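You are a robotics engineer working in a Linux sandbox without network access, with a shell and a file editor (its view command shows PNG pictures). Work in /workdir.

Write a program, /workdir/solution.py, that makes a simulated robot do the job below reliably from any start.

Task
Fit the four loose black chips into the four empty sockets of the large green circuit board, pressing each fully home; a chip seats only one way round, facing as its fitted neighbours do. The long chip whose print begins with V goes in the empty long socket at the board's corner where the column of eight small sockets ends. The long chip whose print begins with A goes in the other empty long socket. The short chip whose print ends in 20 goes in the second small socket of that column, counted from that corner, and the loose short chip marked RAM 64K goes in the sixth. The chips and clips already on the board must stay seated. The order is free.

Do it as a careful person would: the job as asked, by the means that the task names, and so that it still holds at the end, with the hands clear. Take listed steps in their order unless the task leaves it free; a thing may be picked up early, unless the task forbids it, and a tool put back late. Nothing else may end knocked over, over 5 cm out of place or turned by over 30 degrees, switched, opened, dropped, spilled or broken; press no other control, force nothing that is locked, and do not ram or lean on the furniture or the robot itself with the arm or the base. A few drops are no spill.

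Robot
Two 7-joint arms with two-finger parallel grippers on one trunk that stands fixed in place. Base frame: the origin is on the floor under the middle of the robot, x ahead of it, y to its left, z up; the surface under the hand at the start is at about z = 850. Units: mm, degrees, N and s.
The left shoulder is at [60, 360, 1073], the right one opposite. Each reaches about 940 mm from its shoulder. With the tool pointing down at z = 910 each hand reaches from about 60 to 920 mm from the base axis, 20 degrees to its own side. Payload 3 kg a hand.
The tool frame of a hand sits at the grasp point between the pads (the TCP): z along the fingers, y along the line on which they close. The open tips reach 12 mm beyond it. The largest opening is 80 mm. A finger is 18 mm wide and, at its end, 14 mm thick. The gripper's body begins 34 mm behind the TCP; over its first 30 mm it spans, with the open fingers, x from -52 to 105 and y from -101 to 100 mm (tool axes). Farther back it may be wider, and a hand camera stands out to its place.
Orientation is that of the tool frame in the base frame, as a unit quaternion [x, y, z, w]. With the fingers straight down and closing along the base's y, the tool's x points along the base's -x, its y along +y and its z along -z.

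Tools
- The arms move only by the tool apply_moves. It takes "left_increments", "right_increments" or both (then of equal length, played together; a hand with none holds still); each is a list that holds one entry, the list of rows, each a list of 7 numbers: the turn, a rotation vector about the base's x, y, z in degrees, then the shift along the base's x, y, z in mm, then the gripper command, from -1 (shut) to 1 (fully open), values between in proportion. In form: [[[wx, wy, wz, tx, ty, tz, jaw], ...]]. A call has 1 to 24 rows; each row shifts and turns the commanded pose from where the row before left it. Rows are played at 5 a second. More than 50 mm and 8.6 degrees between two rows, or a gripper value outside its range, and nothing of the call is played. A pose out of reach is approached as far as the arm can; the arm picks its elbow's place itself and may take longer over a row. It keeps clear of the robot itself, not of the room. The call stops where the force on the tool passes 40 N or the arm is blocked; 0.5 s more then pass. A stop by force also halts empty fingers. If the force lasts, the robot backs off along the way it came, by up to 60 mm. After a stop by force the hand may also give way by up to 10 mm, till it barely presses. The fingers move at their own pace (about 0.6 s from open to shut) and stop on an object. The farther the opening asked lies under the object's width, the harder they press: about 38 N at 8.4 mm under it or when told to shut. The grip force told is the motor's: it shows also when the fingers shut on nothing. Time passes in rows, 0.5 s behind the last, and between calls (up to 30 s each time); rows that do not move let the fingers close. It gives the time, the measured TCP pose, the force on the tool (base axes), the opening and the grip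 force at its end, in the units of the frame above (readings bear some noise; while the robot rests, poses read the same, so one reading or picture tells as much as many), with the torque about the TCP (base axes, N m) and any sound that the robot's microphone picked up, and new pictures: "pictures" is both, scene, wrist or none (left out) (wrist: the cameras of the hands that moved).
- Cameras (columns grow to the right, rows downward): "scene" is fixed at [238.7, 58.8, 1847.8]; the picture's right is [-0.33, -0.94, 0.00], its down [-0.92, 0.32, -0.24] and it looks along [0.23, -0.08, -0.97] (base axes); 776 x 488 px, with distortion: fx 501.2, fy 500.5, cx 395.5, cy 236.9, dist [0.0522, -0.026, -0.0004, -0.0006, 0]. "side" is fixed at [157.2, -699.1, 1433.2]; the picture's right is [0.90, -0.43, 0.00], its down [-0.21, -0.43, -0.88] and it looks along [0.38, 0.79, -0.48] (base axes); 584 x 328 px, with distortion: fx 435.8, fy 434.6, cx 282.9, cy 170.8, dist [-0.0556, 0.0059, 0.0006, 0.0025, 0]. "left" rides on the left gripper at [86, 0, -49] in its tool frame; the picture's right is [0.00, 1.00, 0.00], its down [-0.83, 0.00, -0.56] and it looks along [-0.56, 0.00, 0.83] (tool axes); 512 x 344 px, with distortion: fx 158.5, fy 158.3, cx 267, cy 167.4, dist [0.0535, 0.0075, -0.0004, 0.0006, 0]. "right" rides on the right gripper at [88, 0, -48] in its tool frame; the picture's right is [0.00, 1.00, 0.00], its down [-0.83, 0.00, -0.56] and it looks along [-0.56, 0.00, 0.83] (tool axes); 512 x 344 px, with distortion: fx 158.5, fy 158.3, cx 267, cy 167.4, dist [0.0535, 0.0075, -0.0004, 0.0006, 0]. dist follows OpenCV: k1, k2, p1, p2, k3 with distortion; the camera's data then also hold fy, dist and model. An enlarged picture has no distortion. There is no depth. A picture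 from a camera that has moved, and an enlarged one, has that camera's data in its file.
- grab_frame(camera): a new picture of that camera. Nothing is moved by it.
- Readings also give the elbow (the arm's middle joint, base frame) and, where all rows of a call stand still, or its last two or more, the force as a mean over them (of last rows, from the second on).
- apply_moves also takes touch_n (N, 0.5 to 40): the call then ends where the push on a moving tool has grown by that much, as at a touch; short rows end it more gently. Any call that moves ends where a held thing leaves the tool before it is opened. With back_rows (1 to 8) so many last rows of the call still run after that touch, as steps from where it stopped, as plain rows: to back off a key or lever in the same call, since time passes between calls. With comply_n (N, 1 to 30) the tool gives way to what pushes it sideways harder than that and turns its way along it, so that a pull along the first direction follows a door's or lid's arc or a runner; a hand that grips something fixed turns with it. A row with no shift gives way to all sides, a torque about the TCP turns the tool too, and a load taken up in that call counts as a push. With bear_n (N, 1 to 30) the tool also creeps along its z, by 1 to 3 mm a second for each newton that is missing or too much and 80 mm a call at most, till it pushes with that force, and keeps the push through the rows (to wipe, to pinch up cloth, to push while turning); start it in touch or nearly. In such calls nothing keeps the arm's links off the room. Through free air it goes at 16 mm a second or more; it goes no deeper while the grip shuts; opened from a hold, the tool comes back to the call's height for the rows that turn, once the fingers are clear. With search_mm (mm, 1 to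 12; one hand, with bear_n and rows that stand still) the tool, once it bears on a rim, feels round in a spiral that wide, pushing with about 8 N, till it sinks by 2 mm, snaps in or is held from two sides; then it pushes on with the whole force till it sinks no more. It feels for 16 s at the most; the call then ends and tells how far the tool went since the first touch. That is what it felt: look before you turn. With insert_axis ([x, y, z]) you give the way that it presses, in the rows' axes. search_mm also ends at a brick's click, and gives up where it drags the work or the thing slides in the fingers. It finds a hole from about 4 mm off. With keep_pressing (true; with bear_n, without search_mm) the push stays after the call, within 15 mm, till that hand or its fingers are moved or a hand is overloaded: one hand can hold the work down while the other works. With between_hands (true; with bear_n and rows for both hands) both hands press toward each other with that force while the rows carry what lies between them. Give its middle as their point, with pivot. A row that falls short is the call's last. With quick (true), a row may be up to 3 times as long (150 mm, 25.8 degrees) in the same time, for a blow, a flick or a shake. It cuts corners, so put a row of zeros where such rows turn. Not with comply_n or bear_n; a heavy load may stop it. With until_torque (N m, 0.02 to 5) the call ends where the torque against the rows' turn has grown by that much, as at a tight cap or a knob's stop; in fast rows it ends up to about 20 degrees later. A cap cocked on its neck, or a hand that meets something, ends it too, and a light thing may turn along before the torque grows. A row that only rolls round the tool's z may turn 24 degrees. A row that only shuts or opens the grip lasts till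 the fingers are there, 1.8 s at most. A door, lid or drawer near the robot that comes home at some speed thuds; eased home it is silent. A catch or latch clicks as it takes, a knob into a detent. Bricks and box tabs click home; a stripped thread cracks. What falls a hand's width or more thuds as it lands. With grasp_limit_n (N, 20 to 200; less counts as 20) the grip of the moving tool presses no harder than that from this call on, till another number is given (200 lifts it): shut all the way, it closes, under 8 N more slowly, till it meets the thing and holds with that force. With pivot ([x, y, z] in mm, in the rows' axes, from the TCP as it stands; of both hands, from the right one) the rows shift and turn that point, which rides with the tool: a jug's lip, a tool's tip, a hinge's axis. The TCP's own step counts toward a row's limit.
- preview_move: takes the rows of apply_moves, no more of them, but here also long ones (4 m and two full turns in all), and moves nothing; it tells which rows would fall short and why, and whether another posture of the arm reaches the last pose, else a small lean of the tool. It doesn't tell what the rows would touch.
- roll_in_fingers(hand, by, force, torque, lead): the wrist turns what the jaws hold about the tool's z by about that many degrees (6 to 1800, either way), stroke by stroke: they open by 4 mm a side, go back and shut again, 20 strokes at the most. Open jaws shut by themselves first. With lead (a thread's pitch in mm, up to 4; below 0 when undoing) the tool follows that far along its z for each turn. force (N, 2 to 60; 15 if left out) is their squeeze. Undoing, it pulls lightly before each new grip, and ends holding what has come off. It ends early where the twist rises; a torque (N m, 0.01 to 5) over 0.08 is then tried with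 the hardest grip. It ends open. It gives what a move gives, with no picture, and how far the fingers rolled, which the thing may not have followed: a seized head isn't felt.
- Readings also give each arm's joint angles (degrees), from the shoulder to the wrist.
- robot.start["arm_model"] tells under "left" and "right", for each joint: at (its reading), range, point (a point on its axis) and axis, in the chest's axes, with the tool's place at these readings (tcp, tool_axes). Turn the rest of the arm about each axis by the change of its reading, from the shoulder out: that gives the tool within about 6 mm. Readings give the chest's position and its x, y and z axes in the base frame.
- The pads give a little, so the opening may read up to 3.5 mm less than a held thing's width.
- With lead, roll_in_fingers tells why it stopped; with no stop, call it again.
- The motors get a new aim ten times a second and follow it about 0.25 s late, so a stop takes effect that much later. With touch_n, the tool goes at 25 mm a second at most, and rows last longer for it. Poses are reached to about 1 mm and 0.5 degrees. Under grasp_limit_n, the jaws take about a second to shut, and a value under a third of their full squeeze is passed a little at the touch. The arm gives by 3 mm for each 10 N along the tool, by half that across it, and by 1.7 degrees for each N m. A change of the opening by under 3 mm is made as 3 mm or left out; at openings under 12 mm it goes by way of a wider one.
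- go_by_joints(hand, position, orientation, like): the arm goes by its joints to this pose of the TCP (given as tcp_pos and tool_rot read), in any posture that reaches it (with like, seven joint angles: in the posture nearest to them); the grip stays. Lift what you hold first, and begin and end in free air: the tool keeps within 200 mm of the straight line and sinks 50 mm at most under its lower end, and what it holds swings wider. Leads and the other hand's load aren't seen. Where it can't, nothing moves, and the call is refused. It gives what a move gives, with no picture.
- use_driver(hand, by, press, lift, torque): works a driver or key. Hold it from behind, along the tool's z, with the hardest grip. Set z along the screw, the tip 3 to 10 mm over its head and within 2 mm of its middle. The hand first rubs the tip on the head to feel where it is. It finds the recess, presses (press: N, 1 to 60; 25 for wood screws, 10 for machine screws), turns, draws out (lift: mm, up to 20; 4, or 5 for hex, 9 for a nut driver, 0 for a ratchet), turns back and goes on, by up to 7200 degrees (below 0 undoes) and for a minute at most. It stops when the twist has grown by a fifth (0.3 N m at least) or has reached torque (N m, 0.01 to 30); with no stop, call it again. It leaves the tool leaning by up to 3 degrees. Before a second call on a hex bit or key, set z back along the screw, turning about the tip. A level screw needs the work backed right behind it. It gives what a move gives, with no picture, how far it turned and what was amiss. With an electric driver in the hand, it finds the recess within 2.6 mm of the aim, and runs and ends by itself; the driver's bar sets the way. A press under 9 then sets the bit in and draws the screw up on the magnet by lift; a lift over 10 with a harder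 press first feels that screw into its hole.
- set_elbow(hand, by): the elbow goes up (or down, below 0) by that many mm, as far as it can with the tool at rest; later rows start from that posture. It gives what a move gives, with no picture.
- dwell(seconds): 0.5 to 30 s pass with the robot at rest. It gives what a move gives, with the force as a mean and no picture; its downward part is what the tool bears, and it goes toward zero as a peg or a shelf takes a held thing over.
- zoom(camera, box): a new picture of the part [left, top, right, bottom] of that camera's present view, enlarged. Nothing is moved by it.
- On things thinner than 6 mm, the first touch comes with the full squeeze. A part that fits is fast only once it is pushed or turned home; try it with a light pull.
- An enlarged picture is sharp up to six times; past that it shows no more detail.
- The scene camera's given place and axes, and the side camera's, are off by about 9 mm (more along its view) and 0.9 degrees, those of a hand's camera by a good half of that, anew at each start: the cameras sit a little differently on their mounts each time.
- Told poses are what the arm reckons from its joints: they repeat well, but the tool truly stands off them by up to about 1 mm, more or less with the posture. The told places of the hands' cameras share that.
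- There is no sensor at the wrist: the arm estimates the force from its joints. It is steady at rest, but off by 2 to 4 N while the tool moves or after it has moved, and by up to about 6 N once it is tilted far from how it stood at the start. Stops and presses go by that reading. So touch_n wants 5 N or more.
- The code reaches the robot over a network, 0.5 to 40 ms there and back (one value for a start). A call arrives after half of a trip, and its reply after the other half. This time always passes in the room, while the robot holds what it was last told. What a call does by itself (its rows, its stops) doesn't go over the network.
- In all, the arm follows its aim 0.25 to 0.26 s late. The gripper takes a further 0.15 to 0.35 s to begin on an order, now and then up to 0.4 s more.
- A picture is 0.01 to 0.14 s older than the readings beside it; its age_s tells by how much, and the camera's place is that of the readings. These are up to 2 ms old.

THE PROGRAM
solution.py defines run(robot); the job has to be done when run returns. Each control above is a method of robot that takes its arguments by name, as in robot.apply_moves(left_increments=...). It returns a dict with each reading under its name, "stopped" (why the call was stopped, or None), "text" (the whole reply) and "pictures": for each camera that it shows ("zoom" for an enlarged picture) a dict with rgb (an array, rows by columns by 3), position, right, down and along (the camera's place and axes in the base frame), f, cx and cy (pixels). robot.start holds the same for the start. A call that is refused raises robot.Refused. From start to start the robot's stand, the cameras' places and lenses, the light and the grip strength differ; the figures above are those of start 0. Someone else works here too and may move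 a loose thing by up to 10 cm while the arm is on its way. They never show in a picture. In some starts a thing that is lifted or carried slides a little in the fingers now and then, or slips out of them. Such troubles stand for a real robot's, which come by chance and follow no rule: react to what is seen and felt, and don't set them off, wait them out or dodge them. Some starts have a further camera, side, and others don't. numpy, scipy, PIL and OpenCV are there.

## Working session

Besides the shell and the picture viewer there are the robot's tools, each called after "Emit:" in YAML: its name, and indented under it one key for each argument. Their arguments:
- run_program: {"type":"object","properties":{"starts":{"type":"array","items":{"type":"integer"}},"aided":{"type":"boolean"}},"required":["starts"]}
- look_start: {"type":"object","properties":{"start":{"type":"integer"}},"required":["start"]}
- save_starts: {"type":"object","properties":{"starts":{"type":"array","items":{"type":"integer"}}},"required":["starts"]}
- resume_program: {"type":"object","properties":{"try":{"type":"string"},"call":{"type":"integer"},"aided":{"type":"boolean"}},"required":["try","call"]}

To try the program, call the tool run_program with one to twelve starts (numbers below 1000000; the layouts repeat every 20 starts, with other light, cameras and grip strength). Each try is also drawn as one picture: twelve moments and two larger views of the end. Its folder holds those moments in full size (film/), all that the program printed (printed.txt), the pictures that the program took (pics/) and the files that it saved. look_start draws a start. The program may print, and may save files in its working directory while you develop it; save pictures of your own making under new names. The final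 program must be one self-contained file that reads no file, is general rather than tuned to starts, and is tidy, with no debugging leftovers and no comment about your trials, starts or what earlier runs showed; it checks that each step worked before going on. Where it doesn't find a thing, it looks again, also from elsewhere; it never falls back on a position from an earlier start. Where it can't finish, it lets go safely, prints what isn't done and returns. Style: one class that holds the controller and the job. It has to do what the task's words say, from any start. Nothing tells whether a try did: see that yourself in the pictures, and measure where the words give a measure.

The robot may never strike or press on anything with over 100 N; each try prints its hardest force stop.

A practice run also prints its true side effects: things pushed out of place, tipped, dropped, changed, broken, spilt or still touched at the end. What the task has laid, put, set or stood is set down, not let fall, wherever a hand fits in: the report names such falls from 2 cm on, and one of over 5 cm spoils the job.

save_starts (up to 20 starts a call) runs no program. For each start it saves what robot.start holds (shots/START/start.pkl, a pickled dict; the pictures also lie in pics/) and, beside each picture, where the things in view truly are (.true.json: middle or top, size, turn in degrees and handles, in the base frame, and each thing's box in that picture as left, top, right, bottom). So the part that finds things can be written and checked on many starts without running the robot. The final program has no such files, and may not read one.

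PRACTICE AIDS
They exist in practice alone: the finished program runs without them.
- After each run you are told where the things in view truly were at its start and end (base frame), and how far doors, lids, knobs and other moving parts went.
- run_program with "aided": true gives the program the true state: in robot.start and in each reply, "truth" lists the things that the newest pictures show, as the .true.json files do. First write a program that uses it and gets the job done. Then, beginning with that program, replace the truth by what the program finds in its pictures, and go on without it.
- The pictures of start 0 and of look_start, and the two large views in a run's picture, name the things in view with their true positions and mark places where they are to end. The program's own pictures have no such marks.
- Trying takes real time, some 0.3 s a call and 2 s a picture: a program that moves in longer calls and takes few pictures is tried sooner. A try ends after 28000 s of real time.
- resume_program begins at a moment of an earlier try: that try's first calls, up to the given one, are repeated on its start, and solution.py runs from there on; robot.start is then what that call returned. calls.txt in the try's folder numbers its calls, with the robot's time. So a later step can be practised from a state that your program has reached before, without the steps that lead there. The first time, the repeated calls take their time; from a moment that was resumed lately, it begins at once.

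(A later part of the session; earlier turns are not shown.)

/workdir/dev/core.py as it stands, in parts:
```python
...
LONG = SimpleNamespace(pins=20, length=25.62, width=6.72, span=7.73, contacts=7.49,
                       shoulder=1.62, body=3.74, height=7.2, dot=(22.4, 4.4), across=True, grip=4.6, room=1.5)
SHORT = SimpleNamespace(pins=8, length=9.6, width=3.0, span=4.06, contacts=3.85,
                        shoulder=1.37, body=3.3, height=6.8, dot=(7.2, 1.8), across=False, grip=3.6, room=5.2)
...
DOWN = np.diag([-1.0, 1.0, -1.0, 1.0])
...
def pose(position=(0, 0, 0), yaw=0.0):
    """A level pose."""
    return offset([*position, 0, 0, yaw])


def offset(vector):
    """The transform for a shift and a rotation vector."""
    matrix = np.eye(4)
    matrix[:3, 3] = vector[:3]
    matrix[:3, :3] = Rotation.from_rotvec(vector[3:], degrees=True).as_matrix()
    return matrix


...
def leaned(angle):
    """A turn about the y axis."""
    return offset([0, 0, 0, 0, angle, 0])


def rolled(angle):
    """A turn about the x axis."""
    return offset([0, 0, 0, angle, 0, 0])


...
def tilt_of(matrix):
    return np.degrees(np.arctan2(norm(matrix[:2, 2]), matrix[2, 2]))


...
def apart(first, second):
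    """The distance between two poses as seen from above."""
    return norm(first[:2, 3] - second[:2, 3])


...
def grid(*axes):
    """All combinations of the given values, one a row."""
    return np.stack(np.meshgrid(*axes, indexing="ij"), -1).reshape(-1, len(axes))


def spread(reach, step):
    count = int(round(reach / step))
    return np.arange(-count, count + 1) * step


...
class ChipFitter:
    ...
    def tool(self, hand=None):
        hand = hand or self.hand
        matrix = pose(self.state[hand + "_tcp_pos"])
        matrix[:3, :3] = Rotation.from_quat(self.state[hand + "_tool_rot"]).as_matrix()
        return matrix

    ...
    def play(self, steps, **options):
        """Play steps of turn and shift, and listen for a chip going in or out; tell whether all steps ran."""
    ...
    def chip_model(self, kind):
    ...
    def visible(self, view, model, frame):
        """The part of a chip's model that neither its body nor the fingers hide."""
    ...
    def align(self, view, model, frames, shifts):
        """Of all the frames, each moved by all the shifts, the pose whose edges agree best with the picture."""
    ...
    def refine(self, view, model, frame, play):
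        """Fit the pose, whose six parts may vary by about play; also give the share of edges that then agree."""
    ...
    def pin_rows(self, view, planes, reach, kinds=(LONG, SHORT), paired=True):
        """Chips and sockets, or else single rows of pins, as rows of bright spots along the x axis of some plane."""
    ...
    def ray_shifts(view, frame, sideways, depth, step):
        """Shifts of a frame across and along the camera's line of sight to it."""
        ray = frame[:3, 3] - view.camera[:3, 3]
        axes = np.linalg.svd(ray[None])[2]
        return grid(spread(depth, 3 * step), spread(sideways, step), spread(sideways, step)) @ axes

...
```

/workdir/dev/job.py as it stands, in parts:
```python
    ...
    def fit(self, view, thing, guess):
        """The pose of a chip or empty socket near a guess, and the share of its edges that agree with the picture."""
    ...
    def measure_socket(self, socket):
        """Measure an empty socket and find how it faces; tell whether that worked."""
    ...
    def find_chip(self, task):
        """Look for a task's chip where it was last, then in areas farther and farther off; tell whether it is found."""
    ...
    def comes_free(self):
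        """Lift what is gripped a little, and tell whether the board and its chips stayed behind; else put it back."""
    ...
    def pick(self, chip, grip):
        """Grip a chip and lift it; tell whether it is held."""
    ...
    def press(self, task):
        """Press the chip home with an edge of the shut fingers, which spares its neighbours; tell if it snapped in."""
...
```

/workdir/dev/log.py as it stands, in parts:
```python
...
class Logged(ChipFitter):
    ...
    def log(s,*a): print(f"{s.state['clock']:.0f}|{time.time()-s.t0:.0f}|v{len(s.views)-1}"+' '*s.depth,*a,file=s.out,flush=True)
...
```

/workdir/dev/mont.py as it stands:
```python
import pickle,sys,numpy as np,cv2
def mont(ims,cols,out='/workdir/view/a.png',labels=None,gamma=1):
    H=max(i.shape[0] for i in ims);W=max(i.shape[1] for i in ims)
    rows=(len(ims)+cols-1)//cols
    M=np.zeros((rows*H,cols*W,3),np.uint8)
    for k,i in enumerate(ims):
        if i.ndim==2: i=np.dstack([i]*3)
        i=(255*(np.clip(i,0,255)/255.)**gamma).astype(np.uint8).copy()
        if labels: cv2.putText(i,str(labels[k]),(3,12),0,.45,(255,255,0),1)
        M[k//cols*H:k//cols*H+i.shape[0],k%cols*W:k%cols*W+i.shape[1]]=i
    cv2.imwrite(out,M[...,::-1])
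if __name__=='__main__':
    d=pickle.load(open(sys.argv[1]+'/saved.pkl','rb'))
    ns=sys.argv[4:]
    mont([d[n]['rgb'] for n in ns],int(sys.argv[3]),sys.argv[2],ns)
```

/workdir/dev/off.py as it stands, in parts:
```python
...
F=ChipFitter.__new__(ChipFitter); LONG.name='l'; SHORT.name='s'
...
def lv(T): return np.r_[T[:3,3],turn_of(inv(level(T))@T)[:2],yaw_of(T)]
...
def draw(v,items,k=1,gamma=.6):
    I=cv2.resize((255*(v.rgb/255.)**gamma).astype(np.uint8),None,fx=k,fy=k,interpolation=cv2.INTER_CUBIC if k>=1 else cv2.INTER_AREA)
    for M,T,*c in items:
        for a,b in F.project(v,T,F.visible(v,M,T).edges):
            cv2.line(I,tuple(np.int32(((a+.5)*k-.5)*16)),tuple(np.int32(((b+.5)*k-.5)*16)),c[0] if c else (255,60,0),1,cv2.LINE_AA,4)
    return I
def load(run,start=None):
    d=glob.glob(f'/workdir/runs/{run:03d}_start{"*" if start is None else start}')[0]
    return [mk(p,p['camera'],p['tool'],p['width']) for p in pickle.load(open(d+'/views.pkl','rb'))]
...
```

```bash
cd /workdir; cat > dev/sum2.sh <<'E'
#!/bin/sh
for d in /workdir/runs/$1_start${2:-*}; do echo "== $d $(tail -1 $d/log.txt | cut -d' ' -f1) $(cat $d/printed.txt | tail -3)"; grep -E "DROP|HEARD|plan_grip|pick.*= False|find_chip.*False|comes_free.*False|hold False|LEFT THE|LIMIT|BLOCK|lay_down|press.*False|measure_socket.*False|CORR" $d/log.txt | sed -E 's/ +/ /g; s/\|[0-9]+\|/|/; s/F \[.*w /w /; s/F CHANGED BY AS MUCH AS WAS AS/T/; s/play.*HEARD/HEARD/' | cut -c1-130; done
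E
sh dev/sum2.sh 016
```

```text
== /workdir/runs/016_start0 576|1047|v122 
41|v14 plan_grip L[450.0 50.0 858.3 -0.6 0.3 89.8] tilt 1 ('[450.0 50.0 865.9 0.0 0.0 -90.2]', True, 0.0)
53|v18 >> DROP V True [-3.2 5.3 17.0 0.3 0.2 -1.4]
75|v22 plan_grip L[616.2 48.4 865.8 -0.3 0.1 88.4] tilt 0 ('[615.2 48.4 873.4 5.0 0.1 -91.6]', True, 0.0)
94|v24 lay_down V = None
115|v28 plan_grip L[450.0 50.0 858.0 -0.2 0.6 89.5] tilt 1 ('[450.0 50.0 865.6 0.0 0.0 -90.5]', True, 0.0)
142|v33 HEARD snap
154|v37 plan_grip S[469.7 149.7 857.6 -0.2 1.2 89.4] tilt 1 ('[469.8 149.6 866.2 0.0 0.0 -0.6]', False, 0.0)
165|v41 >> DROP 20 True [28.3 -4.6 16.4 0.1 -0.2 12.5]
184|v46 plan_grip S[671.3 114.2 864.2 1.4 1.0 102.0] tilt 2 ('[671.2 115.2 873.5 -1.1 -4.9 -77.9]', True, 0.0)
205|v48 lay_down 20 = None
223|v52 plan_grip S[470.2 149.8 857.4 -0.5 0.6 88.8] tilt 1 ('[470.2 149.7 866.0 0.0 0.0 -1.2]', False, 0.0)
247|v57 HEARD snap
261|v61 plan_grip S[399.8 109.9 857.5 -0.2 -0.5 89.6] tilt 1 ('[399.9 109.9 866.1 0.0 0.0 -0.4]', False, 0.0)
274|v65 >> DROP 64K True [4.1 -0.3 17.0 0.3 -0.1 -3.6]
291|v72 plan_grip S[719.1 90.1 865.6 0.3 0.0 86.1] tilt 0 ('[718.1 91.2 875.7 -5.1 -12.2 -2.8]', False, -12.0)
312|v74 lay_down 64K = None
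329|v78 plan_grip S[401.2 109.7 857.7 -0.1 -0.1 89.4] tilt 0 ('[401.2 109.7 866.3 0.0 0.0 -0.6]', False, 0.0)
354|v83 HEARD snap
374|v87 plan_grip L[450.1 -49.9 858.2 -0.4 0.3 90.1] tilt 0 ('[450.1 -49.9 865.8 0.0 0.0 90.1]', True, 0.0)
383|v89 play r 12 [524.6 -109.7 887.3 -0.1 0.4 90.0] w 0.0 THE HELD THING LEFT THE TOOL; 
420|v95 plan_grip L[501.8 -91.3 858.1 -0.4 0.4 90.1] tilt 1 ('[501.8 -91.3 865.7 0.0 0.0 90.1]', True, 0.0)
431|v99 >> DROP A False [-0.4 36.0 17.4 -0.1 0.3 0.2]
460|v103 plan_grip L[620.1 -144.1 869.3 -0.0 0.5 92.7] tilt 0 ('[619.0 -144.1 877.9 -5.0 0.3 92.7]', True, 0.0)
479|v105 lay_down A = None
497|v109 plan_grip L[449.4 -49.5 858.1 -0.4 0.3 89.7] tilt 0 ('[449.4 -49.6 865.7 0.0 0.0 89.7]', True, 0.0)
506|v111 play r 12 [492.6 -85.1 887.2 0.3 -0.2 89.8] w 0.0 THE HELD THING LEFT THE TOOL; 
543|v117 plan_grip L[470.3 -66.2 858.2 -0.3 0.3 89.4] tilt 0 ('[470.3 -66.2 865.8 0.0 0.0 89.4]', True, 0.0)
571|v122 HEARD snap
== /workdir/runs/016_start1 863|1481|v113 Not done: the chip marked "V" is not seated in its socket.
44|v14 plan_grip L[399.8 0.3 856.5 -0.4 0.5 89.9] tilt 1 ('[399.9 0.2 864.1 0.0 0.0 -90.1]', True, 0.0)
56|v18 >> DROP V True [0.4 35.5 18.4 0.2 -0.3 3.8]
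76|v20 plan_grip L[516.9 2.0 850.9 177.8 -0.0 103.9] tilt 178 ('[516.7 1.9 865.7 0.0 0.0 13.9]', False, 0.0)
101|v20 lay_down V = None
104|v21 plan_grip L[381.3 -1.3 853.9 -16.3 0.3 90.8] tilt 16 ('[382.3 -1.3 861.6 0.0 0.0 -89.2]', True, 0.0)
130|v21 lay_down V = None
134|v22 plan_grip L[400.6 0.6 853.6 -16.3 0.1 89.0] tilt 16 ('[401.6 0.5 861.4 0.0 0.0 -91.0]', True, 0.0)
160|v22 lay_down V = None
186|v27 plan_grip L[399.5 0.3 853.6 -16.6 0.0 90.3] tilt 17 ('[400.6 0.3 861.3 0.0 0.0 -89.7]', True, 0.0)
212|v27 lay_down V = None
216|v28 plan_grip L[399.9 0.9 853.7 -16.8 -0.1 89.0] tilt 17 ('[401.0 0.9 861.5 0.0 0.0 -91.0]', True, 0.0)
241|v28 lay_down V = None
245|v29 plan_grip L[400.5 -0.4 853.8 -16.6 0.0 89.6] tilt 17 ('[401.5 -0.4 861.6 0.0 0.0 -90.4]', True, 0.0)
268|v29 play l 16 6 [400.1 0.1 874.0 -0.3 0.0 -90.0] w 0.0 THE HELD THING LEFT THE TOOL; 
270|v29 lay_down V = None
274|v30 plan_grip L[399.0 -0.2 853.6 -16.6 -0.3 93.6] tilt 17 ('[400.1 -0.2 861.4 0.0 0.0 -86.4]', True, 0.0)
292|v30 play l 6 [400.7 1.0 887.2 0.3 0.2 -86.4] w 0.0 THE HELD THING LEFT THE TOOL; 
292|v30 pick L[399.0 -0.2 853.6 -16.6 -0.3 93.6] = False
302|v34 plan_grip S[419.9 100.7 855.9 -0.5 0.7 89.8] tilt 1 ('[420.0 100.6 864.5 0.0 0.0 -0.2]', False, 0.0)
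312|v36 play l 14 [556.1 95.0 885.8 -0.2 0.5 -0.1] w 0.0 THE HELD THING LEFT THE TOOL; 
342|v42 plan_grip S[513.4 96.4 858.3 0.3 0.4 89.7] tilt 0 ('[513.4 96.4 866.9 0.0 0.0 -0.3]', False, 0.0)
353|v46 >> DROP 20 False [4.9 0.2 18.1 0.2 -0.0 0.0]
380|v52 plan_grip S[616.3 42.1 863.6 -0.1 0.7 89.8] tilt 1 ('[618.3 43.1 874.7 -5.1 -12.0 0.9]', False, -12.0)
401|v54 lay_down 20 = None
414|v58 plan_grip S[416.9 99.8 855.9 -0.5 0.7 89.9] tilt 1 ('[417.0 99.7 864.5 0.0 0.0 -0.1]', False, 0.0)
424|v60 play l 15 [603.3 94.4 885.4 -0.1 0.8 -0.3] w 0.0 THE HELD THING LEFT THE TOOL; 
452|v66 plan_grip S[568.5 94.9 858.5 0.2 0.0 89.6] tilt 0 ('[568.5 94.9 867.1 0.0 0.0 -0.4]', False, 0.0)
474|v71 HEARD snap
488|v75 plan_grip S[349.9 60.7 856.2 -0.3 -0.0 89.9] tilt 0 ('[349.9 60.7 864.8 0.0 0.0 -0.1]', False, 0.0)
497|v77 play l 22 [512.4 93.4 886.0 0.5 0.6 0.2] w 0.0 THE HELD THING LEFT THE TOOL; 
546|v87 plan_grip S[480.7 91.9 855.9 -0.4 1.1 89.2] tilt 1 ('[480.7 91.9 864.5 0.0 0.0 -0.8]', False, 0.0)
559|v91 >> DROP 64K False [1.0 -0.5 18.8 -0.1 -0.1 -0.1]
590|v94 HEARD snap
609|v98 plan_grip L[400.9 -101.1 858.0 -0.5 0.4 90.3] tilt 1 ('[400.9 -101.1 865.6 0.0 0.0 90.3]', True, 0.0)
622|v102 >> DROP A False [0.2 0.3 17.7 0.1 0.2 0.3]
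645|v105 HEARD snap
658|v106 plan_grip L[400.8 0.3 853.3 -17.1 -0.0 93.5] tilt 17 ('[401.9 0.4 861.0 0.0 0.0 3.5]', False, 0.0)
678|v106 lay_down V = None
680|v107 plan_grip L[395.7 0.4 853.6 -17.1 0.2 88.2] tilt 17 ('[396.7 0.3 861.3 0.0 0.0 -91.8]', True, 0.0)
701|v107 lay_down V = None
705|v108 plan_grip L[400.1 0.3 853.8 -16.7 -0.0 89.3] tilt 17 ('[401.1 0.3 861.5 0.0 0.0 -90.7]', True, 0.0)
727|v108 lay_down V = None
731|v109 plan_grip L[400.1 -0.7 853.7 -16.6 -0.0 90.2] tilt 17 ('[401.1 -0.7 861.4 0.0 0.0 -89.8]', True, 0.0)
754|v109 lay_down V = None
758|v110 plan_grip L[399.7 1.0 853.7 -16.9 -0.0 89.6] tilt 17 ('[400.8 1.0 861.4 0.0 0.0 -90.4]', True, 0.0)
776|v110 play l 17 6 [399.7 0.4 878.0 -0.0 0.2 -90.1] w 0.0 THE HELD THING LEFT THE TOOL; 
778|v110 lay_down V = None
782|v111 plan_grip L[400.7 0.0 853.5 -16.5 0.1 89.2] tilt 17 ('[401.8 0.0 861.3 0.0 0.0 -90.8]', True, 0.0)
805|v111 lay_down V = None
809|v112 plan_grip L[400.3 0.2 853.8 -16.7 0.2 90.0] tilt 17 ('[401.4 0.2 861.5 0.0 0.0 -90.0]', True, 0.0)
832|v112 lay_down V = None
836|v113 plan_grip L[400.8 0.3 853.6 -16.6 0.0 91.4] tilt 17 ('[401.8 0.4 861.4 0.0 0.0 -88.6]', True, 0.0)
859|v113 lay_down V = None
== /workdir/runs/016_start2 512|931|v101 
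48|v14 plan_grip L[450.4 -0.4 858.1 -0.1 0.3 89.8] tilt 0 ('[450.4 -0.4 865.7 0.0 0.0 -90.2]', True, 0.0)
60|v18 >> DROP V False [-0.1 9.8 16.8 -0.2 0.0 0.0]
80|v20 plan_grip L[600.0 0.5 864.4 -90.1 0.1 89.7] tilt 90 ('[602.5 0.5 876.4 0.0 -5.0 -0.3]', False, 0.0)
104|v22 lay_down V = None
124|v26 plan_grip L[448.4 1.1 858.1 0.0 0.2 91.2] tilt 0 ('[448.4 1.1 865.7 0.0 0.0 -88.8]', True, 0.0)
148|v31 HEARD snap
163|v35 plan_grip S[470.3 99.6 857.4 0.3 1.2 89.6] tilt 1 ('[470.3 99.6 866.0 0.0 0.0 -0.4]', False, 0.0)
176|v39 >> DROP 20 True [4.9 -1.1 16.7 -0.1 0.2 -17.0]
205|v46 plan_grip S[668.2 40.6 865.4 0.7 0.7 72.7] tilt 1 ('[667.7 41.7 876.3 -4.8 10.5 -18.2]', False, 12.0)
225|v48 lay_down 20 = None
240|v52 plan_grip S[472.0 100.6 857.4 0.4 0.9 89.3] tilt 1 ('[472.0 100.5 866.0 0.0 0.0 -0.7]', False, 0.0)
265|v57 HEARD snap
280|v61 plan_grip S[399.9 59.4 857.4 0.4 0.1 89.7] tilt 0 ('[399.9 59.4 866.0 0.0 0.0 -0.3]', False, 0.0)
294|v65 >> DROP 64K False [30.4 0.2 16.4 -0.1 -0.1 -0.2]
313|v67 plan_grip S[717.9 71.3 866.2 -3.5 21.7 87.6] tilt 22 ('[718.0 71.1 875.8 0.2 -5.0 -92.4]', True, 0.0)
342|v69 lay_down 64K = None
362|v73 plan_grip S[399.8 67.1 857.4 0.6 -0.3 89.5] tilt 1 ('[399.7 67.1 866.0 0.0 0.0 -0.5]', False, 0.0)
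387|v78 HEARD snap
407|v82 plan_grip L[450.9 -100.1 857.9 -0.5 0.3 89.9] tilt 1 ('[450.9 -100.1 865.5 0.0 0.0 89.9]', True, 0.0)
420|v86 >> DROP A True [0.5 62.3 17.9 -0.0 0.0 18.5]
441|v90 plan_grip L[594.6 -194.1 864.8 -2.6 2.0 112.5] tilt 3 ('[593.7 -194.2 873.6 -4.6 1.9 112.4]', True, 0.0)
460|v92 lay_down A = None
479|v96 plan_grip L[451.4 -100.4 857.9 -0.6 0.5 89.5] tilt 1 ('[451.5 -100.5 865.5 0.0 0.0 89.5]', True, 0.0)
503|v101 HEARD snap
== /workdir/runs/016_start9 769|1352|v162 
48|v14 plan_grip L[450.2 49.7 856.9 -0.8 0.2 89.6] tilt 1 ('[450.2 49.7 864.5 0.0 0.0 -90.4]', True, 0.0)
60|v18 >> DROP V True [-2.5 15.3 18.4 0.0 -0.1 9.0]
80|v21 plan_grip L[603.4 47.8 858.5 -51.1 2.2 96.2] tilt 51 ('[600.3 47.5 871.7 -0.5 7.0 6.1]', False, 12.0)
108|v23 lay_down V = None
127|v27 plan_grip L[429.9 49.2 856.7 -0.5 0.4 87.4] tilt 1 ('[429.9 49.2 864.3 0.0 0.0 -92.6]', True, 0.0)
156|v32 HEARD snap
167|v36 plan_grip S[470.1 150.4 855.8 -0.7 0.9 89.4] tilt 1 ('[470.1 150.4 864.4 0.0 0.0 -0.6]', False, 0.0)
174|v38 hold False [0.5 0.0 -9.3 6.2 -0.0 90.5] q0.75
182|v38 lay_down 20 = None
197|v42 plan_grip S[472.4 150.1 855.7 -0.5 1.1 89.3] tilt 1 ('[472.5 150.1 864.3 0.0 0.0 -0.7]', False, 0.0)
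204|v44 hold False [0.0 0.0 -7.9 6.8 -0.3 90.2] q0.80
211|v44 lay_down 20 = None
226|v48 plan_grip S[473.2 150.9 855.9 -0.4 0.5 88.7] tilt 1 ('[473.3 150.9 864.5 0.0 0.0 -1.3]', False, 0.0)
233|v50 hold False [0.6 0.0 -8.5 6.5 -0.1 90.1] q0.79
241|v50 lay_down 20 = None
256|v54 plan_grip S[475.0 151.1 855.7 -0.7 0.7 89.3] tilt 1 ('[475.0 151.1 864.3 0.0 0.0 -0.7]', False, 0.0)
264|v56 play l 14 [533.7 148.6 885.4 -0.0 0.3 -0.7] w 0.0 THE HELD THING LEFT THE TOOL; 
285|v62 plan_grip S[493.9 150.4 855.9 -0.6 0.8 89.2] tilt 1 ('[493.9 150.3 864.5 0.0 0.0 -0.8]', False, 0.0)
292|v64 hold False [0.6 0.0 -9.0 6.9 0.1 91.1] q0.71
300|v64 lay_down 20 = None
314|v68 plan_grip S[477.6 151.1 855.9 -0.5 0.8 88.7] tilt 1 ('[477.6 151.1 864.5 0.0 0.0 -1.3]', False, 0.0)
321|v70 hold False [0.4 0.0 -8.8 6.9 -0.0 90.6] q0.75
329|v70 lay_down 20 = None
344|v74 plan_grip S[479.3 151.6 855.8 -0.6 0.4 88.8] tilt 1 ('[479.3 151.6 864.4 0.0 0.0 -1.2]', False, 0.0)
356|v78 >> DROP 20 False [24.2 0.9 18.0 0.1 -0.2 -0.1]
385|v83 plan_grip S[666.5 110.9 862.1 0.0 1.8 89.1] tilt 2 ('[666.5 111.9 871.4 0.1 -5.0 -90.9]', True, 0.0)
398|v85 play l 15 [576.3 147.0 887.6 0.2 -4.0 -90.8] w 0.0 THE HELD THING LEFT THE TOOL; 
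398|v85 lay_down 20 = None
409|v89 plan_grip S[400.0 110.3 856.1 -0.1 -0.2 89.5] tilt 0 ('[400.1 110.3 864.7 0.0 0.0 -0.5]', False, 0.0)
423|v93 >> DROP 64K False [16.9 -0.2 17.9 0.3 0.4 -0.1]
450|v99 plan_grip S[723.4 109.3 862.2 0.1 0.2 75.5] tilt 0 ('[723.8 111.8 871.5 1.3 -4.8 -104.6]', True, 0.0)
472|v101 lay_down 64K = None
489|v105 plan_grip S[401.1 107.3 856.3 -0.3 0.5 88.9] tilt 1 ('[401.1 107.3 864.9 0.0 0.0 -1.1]', False, 0.0)
515|v110 HEARD snap
534|v114 plan_grip L[449.6 -49.5 857.2 0.1 -0.7 90.0] tilt 1 ('[449.6 -49.4 864.8 0.0 0.0 90.0]', True, 0.0)
547|v118 >> DROP A True [-2.0 15.3 17.9 -0.0 0.1 -12.5]
558|v121 plan_grip L[638.2 -144.5 868.6 -17.6 7.2 73.3] tilt 19 ('[638.1 -145.2 876.6 -4.8 -1.4 73.3]', True, 0.0)
585|v123 lay_down A = None
603|v127 plan_grip L[449.6 -46.3 857.0 -0.4 -0.8 88.9] tilt 1 ('[449.6 -46.3 864.6 0.0 0.0 88.9]', True, 0.0)
630|v132 HEARD snap
663|v138 plan_grip S[606.6 145.0 858.4 0.4 0.1 89.3] tilt 0 ('[606.6 145.0 867.0 0.0 0.0 -0.7]', False, 0.0)
672|v140 play l 7 [668.1 142.2 885.2 1.0 0.3 -0.5] w 0.0 THE HELD THING LEFT THE TOOL; 
682|v144 plan_grip S[661.1 142.8 858.4 0.6 0.3 89.4] tilt 1 ('[661.1 142.8 867.0 0.0 0.0 -0.6]', False, 0.0)
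690|v147 hold False [-0.0 -0.0 -9.7 4.8 -0.4 90.2] q0.73
694|v147 play l 17 6 [478.3 152.4 882.6 0.1 -4.8 -0.8] w 0.0 THE HELD THING LEFT THE TOOL; 
697|v147 lay_down 20 = None
710|v151 plan_grip S[479.5 153.1 856.0 -0.6 1.0 90.1] tilt 1 ('[479.6 153.0 864.6 0.0 0.0 0.1]', False, 0.0)
716|v153 hold False [0.3 0.0 -8.0 6.6 -0.4 90.3] q0.76
724|v153 lay_down 20 = None
737|v157 plan_grip S[480.9 153.7 856.0 -0.7 0.7 89.3] tilt 1 ('[480.9 153.7 864.6 0.0 0.0 -0.7]', False, 0.0)
761|v162 HEARD snap
```

```bash
cd /workdir; grep -n "v3[678] " runs/016_start9/log.txt | sed -E 's/ +/ /g' | cut -c1-150 | sed -n 4,22p; cat > /tmp/a.py <<'E'
exec(open('/workdir/dev/off.py').read())
vs=load(16,9); w=load(16,1)
M=F.chip_model(SHORT)
def H(v,a): return v.tool@DOWN@pose(a[:3],a[5])@offset([0,0,0,a[3],a[4],0])
ims=[draw(vs[38],[]),draw(vs[38],[(M,H(vs[38],[0.5,0,-9.3,6.2,0,90.5]))]),draw(vs[56],[]),draw(vs[44],[]),draw(w[22],[]),draw(w[20],[])]
mont(ims,2)
E
python /tmp/a.py
```

```text
207:167|330|v36 notch_sign = 0.68549585
208:167|330|v36 likeness 2x,20,True = 0.93
209:167|330|v36 likeness 2x,64K,True = 0.29
210:167|330|v36 identify S[470.3 150.3 856.0 -0.4 1.2 89.4] = True
211:167|330|v36 plan_grip S[470.1 150.4 855.8 -0.7 0.9 89.4] tilt 1 ('[470.1 150.4 864.4 0.0 0.0 -0.6]', False, 0.0)
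212:170|333|v36 play l 8 [470.2 150.2 878.1 -0.3 0.1 -0.5] F [-0.7, -0.1, -0.3] w 33.0 
213:171|334|v36 play l 6 6 [470.1 149.9 865.0 0.0 -0.2 -0.3] F [-0.3, -2.2, 0.9] w 33.0 
214:171|335|v37 fit S[470.1 150.4 855.8 -0.7 0.9 89.4] = [469.8 150.0 856.6 -0.5 -0.0 89.8],0.84
215:171|335|v37 locate S[470.1 150.4 855.8 -0.7 0.9 89.4] = view
216:173|337|v37 play l 2 [470.0 149.9 865.1 0.0 -0.2 -0.7] F [-0.6, -2.2, 0.5] w 18.5 
217:174|339|v37 play l 5 [470.1 149.9 885.7 0.0 -0.2 -0.7] F [0.0, -0.2, -1.3] w 18.5 
218:174|339|v37 pick S[470.1 150.4 855.8 -0.7 0.9 89.4] = True
219:174|340|v38 hold False [0.5 0.0 -9.3 6.2 -0.0 90.5] q0.75
220:174|340|v38 set_on_socket 20 = False
221:175|343|v38 play l 3 [470.3 150.2 886.9 0.2 -6.0 -1.2] F [-0.8, -0.1, -1.9] w 18.5 
222:179|350|v38 play l 16 6 [470.6 149.8 865.4 0.2 -6.2 -0.8] F [-0.8, -0.4, 2.2] w 18.5 F CHANGED BY AS MUCH AS WAS AS 
223:179|350|v38 let_go [62.2 195.6 -3.3 0.0 -0.1 0.1]
224:181|353|v38 play l 2 [470.6 149.8 865.4 0.2 -6.2 -0.8] F [-0.6, -0.3, 1.5] w 23.5 
225:182|355|v38 play l 3 [470.2 150.1 885.1 0.2 -6.2 -0.7] F [-0.1, 0.4, -2.5] w 23.5 
```

View /workdir/view/a.png

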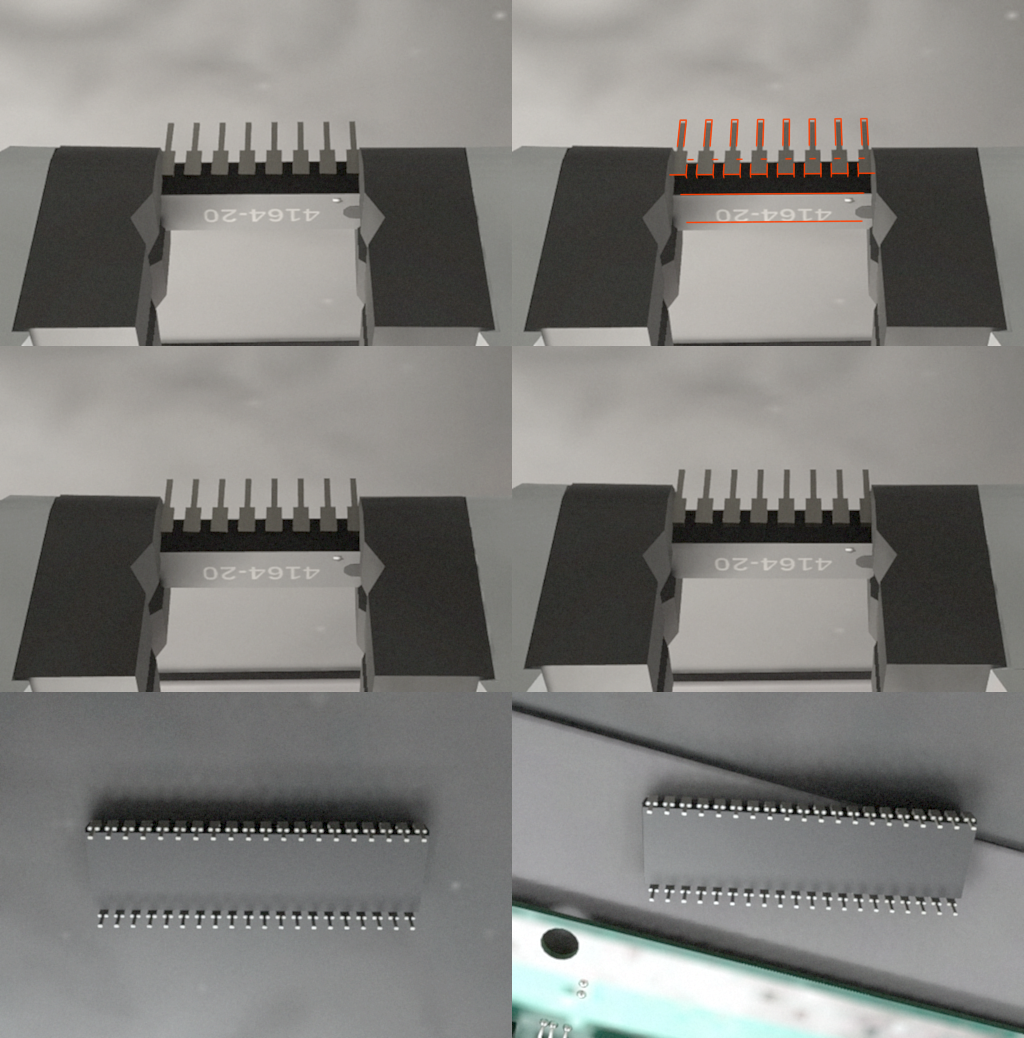

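```bash
cd /workdir; cat dev/holds.py; cat > /tmp/a.py <<'E'
exec(open('/workdir/dev/off.py').read())
import re
for run,st in ((16,9),(16,0),(16,1),(15,3),(15,5),(15,9)):
  vs=load(run,st)
  for l in open(f'runs/{run:03d}_start{st}/log.txt'):
    if ' hold ' in l:
        a=np.array(re.findall(r'\[([^\]]*)\]',l)[0].split(),float); i=int(l.split()[0].split('v')[1]); v=vs[i]
        if abs(abs(a[5])-90)>20: continue
        kind=SHORT; M=F.chip_model(kind); hold=DOWN@pose((0,0,-8.6),90); tool=v.tool; middle=pose(hold[:3,3])
        shifts = grid(spread(1.2, 0.2), spread(0.8, 0.2), np.arange(-1, 5, 0.2)) @ tool[:3, :3].T
        s=f'{st} v{i} '
        for leans in ([-6],[0],[6]):
            frames=[tool@middle@leaned(x)@inv(middle)@hold for x in leans]
            T,q=F.refine(v,M,F.align(v,M,frames,shifts),(2,2,2,3,3,1)); s+=f'{lv(DOWN@inv(tool)@T)[[0,2,3]].round(1)} {q:.2f} | '
        print(s)
E
python /tmp/a.py
```

```text
import sys,re,glob,numpy as np
def vs(l): return [np.array(x.split(),float) for x in re.findall(r'\[([-\d. ]+)\]',l)]
for d in sorted(sum((glob.glob(f'/workdir/runs/{r}_start*') for r in sys.argv[1:]),[])):
    L=open(d+'/log.txt').read().split('\n'); out=''
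    for i,l in enumerate(L):
        if '>> attempt' in l: mark=l.split()[-1]
        if ' pick ' in l and ('True' in l or 'LEFT' in L[i-1]):
            tool=vs(L[i-2])[0]; chip=vs(L[i-4])[-1]
            out+=f' | {mark} {tool[2]-chip[2]:.1f}'
        if ' hold ' in l: out+=f' {-vs(l)[0][2]:.1f}'
        if 'LEFT THE' in l: out+=' DROP'
    print(d.split('start')[-1].rjust(3),out)
9 v38 [-0.2 -8.5 -0.3] 0.93 | [-0.2 -8.5 -0.3] 0.93 | [ 0.5 -9.3  6.2] 0.75 | 
9 v44 [-0.4 -7.3 -0.2] 1.00 | [-0.4 -7.2 -0.2] 1.00 | [ 0.1 -7.9  6.7] 0.81 | 
9 v50 [ 0.1 -7.7 -0.6] 0.99 | [ 0.1 -7.7 -0.6] 0.99 | [ 0.6 -8.5  6.5] 0.77 | 
9 v56 [-0.4 -7.5 -0.6] 0.97 | [-0.4 -7.5 -0.6] 0.97 | [ 0.1 -8.2  6.5] 0.71 | 
9 v64 [ 0.2 -8.3  0.1] 0.96 | [ 0.2 -8.3  0.1] 0.96 | [ 0.8 -9.   6.8] 0.74 | 
9 v70 [-0.1 -8.1  0. ] 0.97 | [-0.1 -8.1  0. ] 0.97 | [ 0.4 -8.7  6.9] 0.74 | 
9 v76 [ 0.5 -7.2 -0.5] 0.97 | [ 0.5 -7.2 -0.5] 0.97 | [ 0.9 -7.9  6.4] 0.74 | 
9 v77 [ 0.4 -7.2 -0.4] 0.97 | [ 0.4 -7.2 -0.4] 0.97 | [ 0.7 -7.2  3.5] 0.67 | 
9 v91 [ 0.2 -7.7 -0.3] 0.99 | [ 0.2 -7.7 -0.3] 0.99 | [ 0.7 -8.2  4.2] 0.79 | 
9 v92 [ 0.  -7.6 -0.8] 0.93 | [ 0.1 -7.6 -0.8] 0.93 | [ 0.6 -8.2  4.1] 0.71 | 
9 v107 [-0.1 -7.6 -0.5] 0.97 | [-0.1 -7.6 -0.5] 0.97 | [ 0.4 -8.2  4.2] 0.79 | 
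9 v108 [-0.2 -7.6 -0.3] 0.93 | [-0.2 -7.6 -0.3] 0.93 | [ 0.3 -8.1  4.1] 0.70 | 
9 v140 [-0.4 -7.8 -0.3] 0.96 | [-0.4 -7.8 -0.3] 0.96 | [ 0.1 -8.5  6.7] 0.75 | 
9 v146 [-0.5 -9.2  0. ] 0.93 | [-0.5 -9.2  0. ] 0.93 | [-0.5 -9.2  0. ] 0.85 | 
9 v147 [-0.5 -9.2 -0.1] 0.95 | [-0.5 -9.2 -0. ] 0.95 | [-0.5 -9.2 -0. ] 0.86 | 
9 v153 [-0.2 -7.3 -0.2] 0.97 | [-0.2 -7.3 -0.2] 0.97 | [ 0.3 -8.   6.6] 0.75 | 
9 v159 [-0.3 -8.4 -0.3] 0.99 | [-0.3 -8.4 -0.3] 0.99 | [ 0.2 -9.1  6.7] 0.75 | 
9 v160 [-0.4 -8.4 -0.2] 0.95 | [-0.4 -8.4 -0.2] 0.95 | [-0.4 -8.4 -0.2] 0.87 | 
0 v39 [-0.1 -8.1 -0.1] 0.93 | [-0.1 -8.1 -0.1] 0.93 | [ 0.4 -8.9  7.8] 0.78 | 
0 v40 [-0.  -8.1  0.1] 0.96 | [-0.  -8.1  0.1] 0.96 | [-0.1 -8.1  0.1] 0.96 | 
0 v54 [ 0.1 -8.2 -0.1] 0.99 | [ 0.1 -8.2 -0.1] 0.99 | [ 0.6 -9.   7.8] 0.87 | 
0 v55 [ 0.1 -8.2  0.3] 0.97 | [ 0.1 -8.2  0.3] 0.97 | [ 0.1 -8.2  0.3] 0.97 | 
0 v63 [-0.2 -8.5 -0.5] 1.00 | [-0.2 -8.5 -0.5] 1.00 | [-0.2 -8.5 -0.5] 1.00 | 
0 v64 [-0.2 -8.5 -0.2] 0.93 | [-0.2 -8.5 -0.2] 0.93 | [-0.2 -8.5 -0.2] 0.93 | 
0 v80 [-0.5 -8.3 -0.1] 0.96 | [-0.5 -8.3 -0.1] 0.96 | [-0.5 -8.3 -0.1] 0.96 | 
0 v81 [-0.6 -8.2  0.1] 0.93 | [-0.6 -8.2  0.1] 0.93 | [-0.6 -8.2  0.1] 0.93 | 
1 v36 [-1.1 -8.4 -0.4] 1.00 | [-1.1 -8.4 -0.4] 1.00 | [-0.5 -9.4  8.3] 0.87 | 
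1 v44 [-0.3 -6.8 -0.4] 1.00 | [-0.3 -6.8 -0.4] 1.00 | [ 0.2 -7.6  7.9] 0.86 | 
1 v45 [-0.3 -6.8 -0.2] 0.96 | [-0.3 -6.8 -0.2] 0.96 | [-0.3 -6.8 -0. ] 0.86 | 
1 v60 [-0.6 -7.7 -0.5] 0.97 | [-0.6 -7.7 -0.5] 0.97 | [-0.  -8.6  8.2] 0.86 | 
1 v68 [-0.3 -9.2 -0.2] 0.96 | [-0.3 -9.2 -0.2] 0.96 | [-0.3 -9.2 -0.2] 0.96 | 
1 v69 [-0.3 -9.2 -0.4] 0.95 | [-0.3 -9.2 -0.2] 0.95 | [-0.3 -9.2 -0.2] 0.95 | 
1 v77 [-0.8 -8.5 -1. ] 0.97 | [-0.8 -8.5 -1. ] 0.97 | [-0.8 -8.5 -1. ] 0.97 | 
1 v89 [-0.4 -8.9 -0.7] 1.00 | [-0.4 -8.9 -0.7] 1.00 | [-0.4 -8.9 -0.7] 1.00 | 
1 v90 [-0.4 -8.9 -0.6] 0.97 | [-0.4 -8.9 -0.5] 0.97 | [-0.4 -8.9 -0.5] 0.97 | 
3 v33 [-0.3 -8.9 -0.5] 0.96 | [-0.3 -8.9 -0.5] 0.96 | [ 0.3 -9.7  6.3] 0.77 | 
3 v34 [-0.2 -9.  -0.2] 0.93 | [-0.2 -9.  -0.2] 0.93 | [-0.2 -9.  -0.2] 0.85 | 
3 v42 [ 0.6 -9.  -0.3] 1.00 | [ 0.6 -9.  -0.3] 1.00 | [ 1.1 -9.8  8.2] 0.79 | 
3 v43 [ 0.4 -8.9 -0.7] 0.93 | [ 0.4 -8.9 -0.7] 0.93 | [ 0.4 -8.9 -0.7] 0.85 | 
5 v25 [-0.7 -7.9 -0.7] 0.99 | [-0.7 -7.9 -0.7] 0.99 | [-0.1 -8.8  7.6] 0.84 | 
5 v26 [-0.6 -7.9 -0.5] 0.93 | [-0.6 -7.9 -0.4] 0.93 | [-0.7 -7.9 -0.4] 0.93 | 
5 v34 [ 0.2 -8.3 -0.6] 1.00 | [ 0.2 -8.3 -0.5] 1.00 | [ 0.2 -8.3 -0.5] 1.00 | 
5 v35 [ 0.2 -8.3 -0.4] 0.97 | [ 0.2 -8.3 -0.4] 0.97 | [ 0.2 -8.3 -0.4] 0.97 | 
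9 v29 [-1.9 -6.4 -1.4] 0.33 | [ 1.3 -7.4  6.3] 0.82 | [ 1.3 -7.6  8.8] 0.73 | 
9 v30 [-2.  -6.4 -7.4] 0.45 | [ 1.1 -7.4  6.4] 0.83 | [ 1.2 -7.4  6.5] 0.74 | 
9 v38 [-0.1 -8.4 -0.6] 1.00 | [-0.2 -8.4 -0.6] 1.00 | [ 0.4 -9.   4.5] 0.77 | 
9 v39 [-0.2 -8.4 -1. ] 0.92 | [-0.2 -8.4 -1. ] 0.92 | [ 0.3 -9.   4.4] 0.71 | 
```

```bash
cd /workdir; cat > /tmp/a.py <<'E'
exec(open('/workdir/dev/off.py').read())
w=load(16,1); kind=LONG; self=F
for i,p in ((22,pose((400,0,856),90)),(21,pose((385,0,856),90)),(27,pose((400,0,856),90)),(106,pose((400,0,856),93))):
    view=w[i]; patch=p; t=time.time()
    model, step, fits = self.chip_model(kind), 25 / kind.length, []
    planes = [patch @ pose((0, 0, rise), yaw) @ leaned(lean) for rise, yaw, lean in grid(spread(12, 2 * step), spread(12 * step, step), spread(24, 6 * step))]
    rows = self.pin_rows(view, planes, kind.length + 14, [kind], paired=False)
    print('view',i,time.time()-t)
    for row in [row for row in rows if apart(row.pose, patch) < kind.span + 10][:6]:
        s=f'{lv(row.pose)[:3].round(0)} {row.score:.2f}: '
        for rolls in np.array_split(np.arange(-30,211,12),3):
            frames = [row.pose @ pose(yaw=yaw) @ leaned(lean) @ rolled(roll) @ pose((0, -kind.span, 2)) for yaw, lean, roll in grid((0, 180), spread(6 * step, 3 * step), rolls)]
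            guess = self.align(view, model, frames, self.ray_shifts(view, row.pose, 2.4, 2.4 * step, 0.4))
            frame, q = self.fit(view, row, guess)
            s+=f'x{frame[0,3]:.0f} z{frame[2,3]:.1f} t{tilt_of(frame):.0f} q{q:.2f} n{len(self.visible(view, model, frame).edges)} | '
        print(s)
    print(time.time()-t)
E
python /tmp/a.py; grep -E "v2[01] " runs/016_start1/log.txt | sed -E 's/ +/ /g' | grep play | cut -c1-140 | head -14
```

```text
view 22 2.471230983734131
[394.   1. 852.] 1.00: x401 z853.6 t16 q0.72 n180 | x392 z845.7 t92 q0.62 n196 | x401 z849.0 t178 q0.63 n260 | 
[409.   0. 856.] 0.99: x401 z853.6 t16 q0.72 n180 | x403 z849.1 t52 q0.72 n140 | x401 z848.8 t172 q0.68 n160 | 
[402.   6. 862.] 0.77: x395 z864.4 t20 q0.29 n220 | x399 z853.7 t63 q0.38 n220 | x398 z850.8 t155 q0.31 n260 | 
[386.   1. 868.] 0.73: x396 z863.6 t18 q0.25 n220 | x379 z863.0 t58 q0.30 n220 | x395 z861.3 t161 q0.23 n260 | 
[417.  -3. 843.] 0.56: x404 z848.4 t35 q0.32 n180 | x406 z840.1 t63 q0.36 n240 | x404 z843.3 t159 q0.29 n126 | 
7.044698476791382
view 21 2.347188949584961
[375.  -1. 856.] 1.00: x381 z858.0 t19 q0.60 n180 | x371 z846.2 t77 q0.52 n220 | x381 z849.8 t176 q0.63 n260 | 
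[390.  -1. 856.] 0.99: x381 z855.4 t4 q0.57 n140 | x383 z849.3 t51 q0.42 n240 | x382 z851.9 t161 q0.54 n140 | 
[383.   2. 867.] 0.78: x378 z864.5 t24 q0.34 n220 | x374 z862.8 t52 q0.34 n140 | x375 z860.5 t157 q0.31 n260 | 
[397.  -1. 844.] 0.47: x381 z854.9 t12 q0.35 n205 | x391 z833.3 t53 q0.23 n240 | x385 z844.4 t174 q0.21 n260 | 
6.094708204269409
view 27 2.332777738571167
[392.   0. 854.] 0.99: x400 z854.7 t4 q0.68 n220 | x391 z845.6 t94 q0.54 n160 | x400 z849.2 t177 q0.57 n260 | 
[408.   0. 856.] 0.98: x400 z853.6 t17 q0.74 n180 | x401 z847.9 t53 q0.52 n240 | x400 z848.9 t172 q0.67 n160 | 
[401.   2. 865.] 0.80: x395 z863.9 t18 q0.39 n220 | x397 z854.2 t67 q0.35 n220 | x391 z864.2 t162 q0.35 n260 | 
[385.   0. 869.] 0.65: x392 z869.7 t20 q0.29 n220 | x378 z860.6 t59 q0.26 n220 | x388 z867.1 t155 q0.31 n260 | 
[415.   0. 843.] 0.60: x405 z844.3 t14 q0.42 n180 | x404 z843.2 t59 q0.37 n204 | x405 z841.2 t159 q0.24 n165 | 
7.01708984375
view 106 2.3672046661376953
[393.  -0. 854.] 1.00: x401 z853.3 t17 q0.79 n180 | x388 z848.7 t48 q0.54 n240 | x400 z846.9 t167 q0.27 n260 | 
[409.   1. 856.] 0.99: x401 z853.3 t17 q0.79 n180 | x403 z848.1 t55 q0.30 n240 | x401 z851.0 t164 q0.58 n140 | 
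[402.  -1. 865.] 0.79: x395 z864.4 t18 q0.26 n220 | x400 z852.9 t51 q0.50 n140 | x394 z862.2 t161 q0.30 n260 | 
[386.  -3. 870.] 0.63: x392 z871.8 t24 q0.26 n220 | x379 z862.6 t57 q0.26 n220 | x391 z864.7 t155 q0.25 n260 | 
[417.  -4. 843.] 0.54: x406 z842.9 t26 q0.38 n180 | x405 z842.8 t61 q0.36 n240 | x405 z843.4 t165 q0.41 n104 | 
6.563819646835327
86|179|v20 play l 7 [517.0 2.4 879.8 0.0 0.0 13.7] F [0.1, -0.1, -0.5] w 65.2 
88|182|v20 play l 6 6 [517.1 1.8 865.9 0.0 0.0 14.1] F [-0.7, 0.3, -1.3] w 65.2 
90|185|v20 play l 2 [517.0 1.8 865.9 0.0 0.0 14.1] F [-0.8, 0.3, -1.3] w 50.6 
92|187|v20 play l 5 [516.7 1.9 886.7 0.0 0.0 14.1] F [-1.6, 1.4, -0.1] w 50.6 
94|194|v20 play l 11 [400.1 0.0 896.5 -0.3 54.8 0.1] F [-1.0, 1.6, -0.3] w 50.6 
98|200|v20 play l 16 6 [400.3 0.1 872.2 0.1 55.0 0.4] F [-0.9, 0.3, 2.7] w 50.6 
100|204|v20 play l 2 [400.3 0.1 872.2 0.1 55.0 0.4] F [-0.9, 0.4, 2.8] w 55.6 
101|205|v20 play l 3 [400.4 0.0 892.9 0.1 55.0 0.4] F [-0.7, 0.3, 0.9] w 55.6 
104|209|v20 play l 12 [406.1 -0.9 924.0 0.0 0.1 0.1] F [-0.8, -0.1, -1.2] w 55.6 
117|236|v21 play l 18 [382.2 -0.8 875.2 -0.2 0.0 -89.4] F [-0.5, -1.1, 0.4] w 28.6 
119|240|v21 play l 6 6 [382.7 -1.4 862.0 -0.2 0.0 -89.4] F [-1.2, 1.2, -0.2] w 28.6 
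120|242|v21 play l 2 [382.6 -1.4 862.1 0.3 -0.3 -89.4] F [-2.1, 0.6, 0.4] w 14.3 
122|245|v21 play l 6 [382.2 -1.3 887.8 0.3 -0.2 -89.4] F [-1.7, -0.6, -2.0] w 14.3 
123|247|v21 play l 3 [400.0 0.5 888.6 -0.3 0.3 -89.8] F [-1.9, -1.1, -1.0] w 14.3 
```

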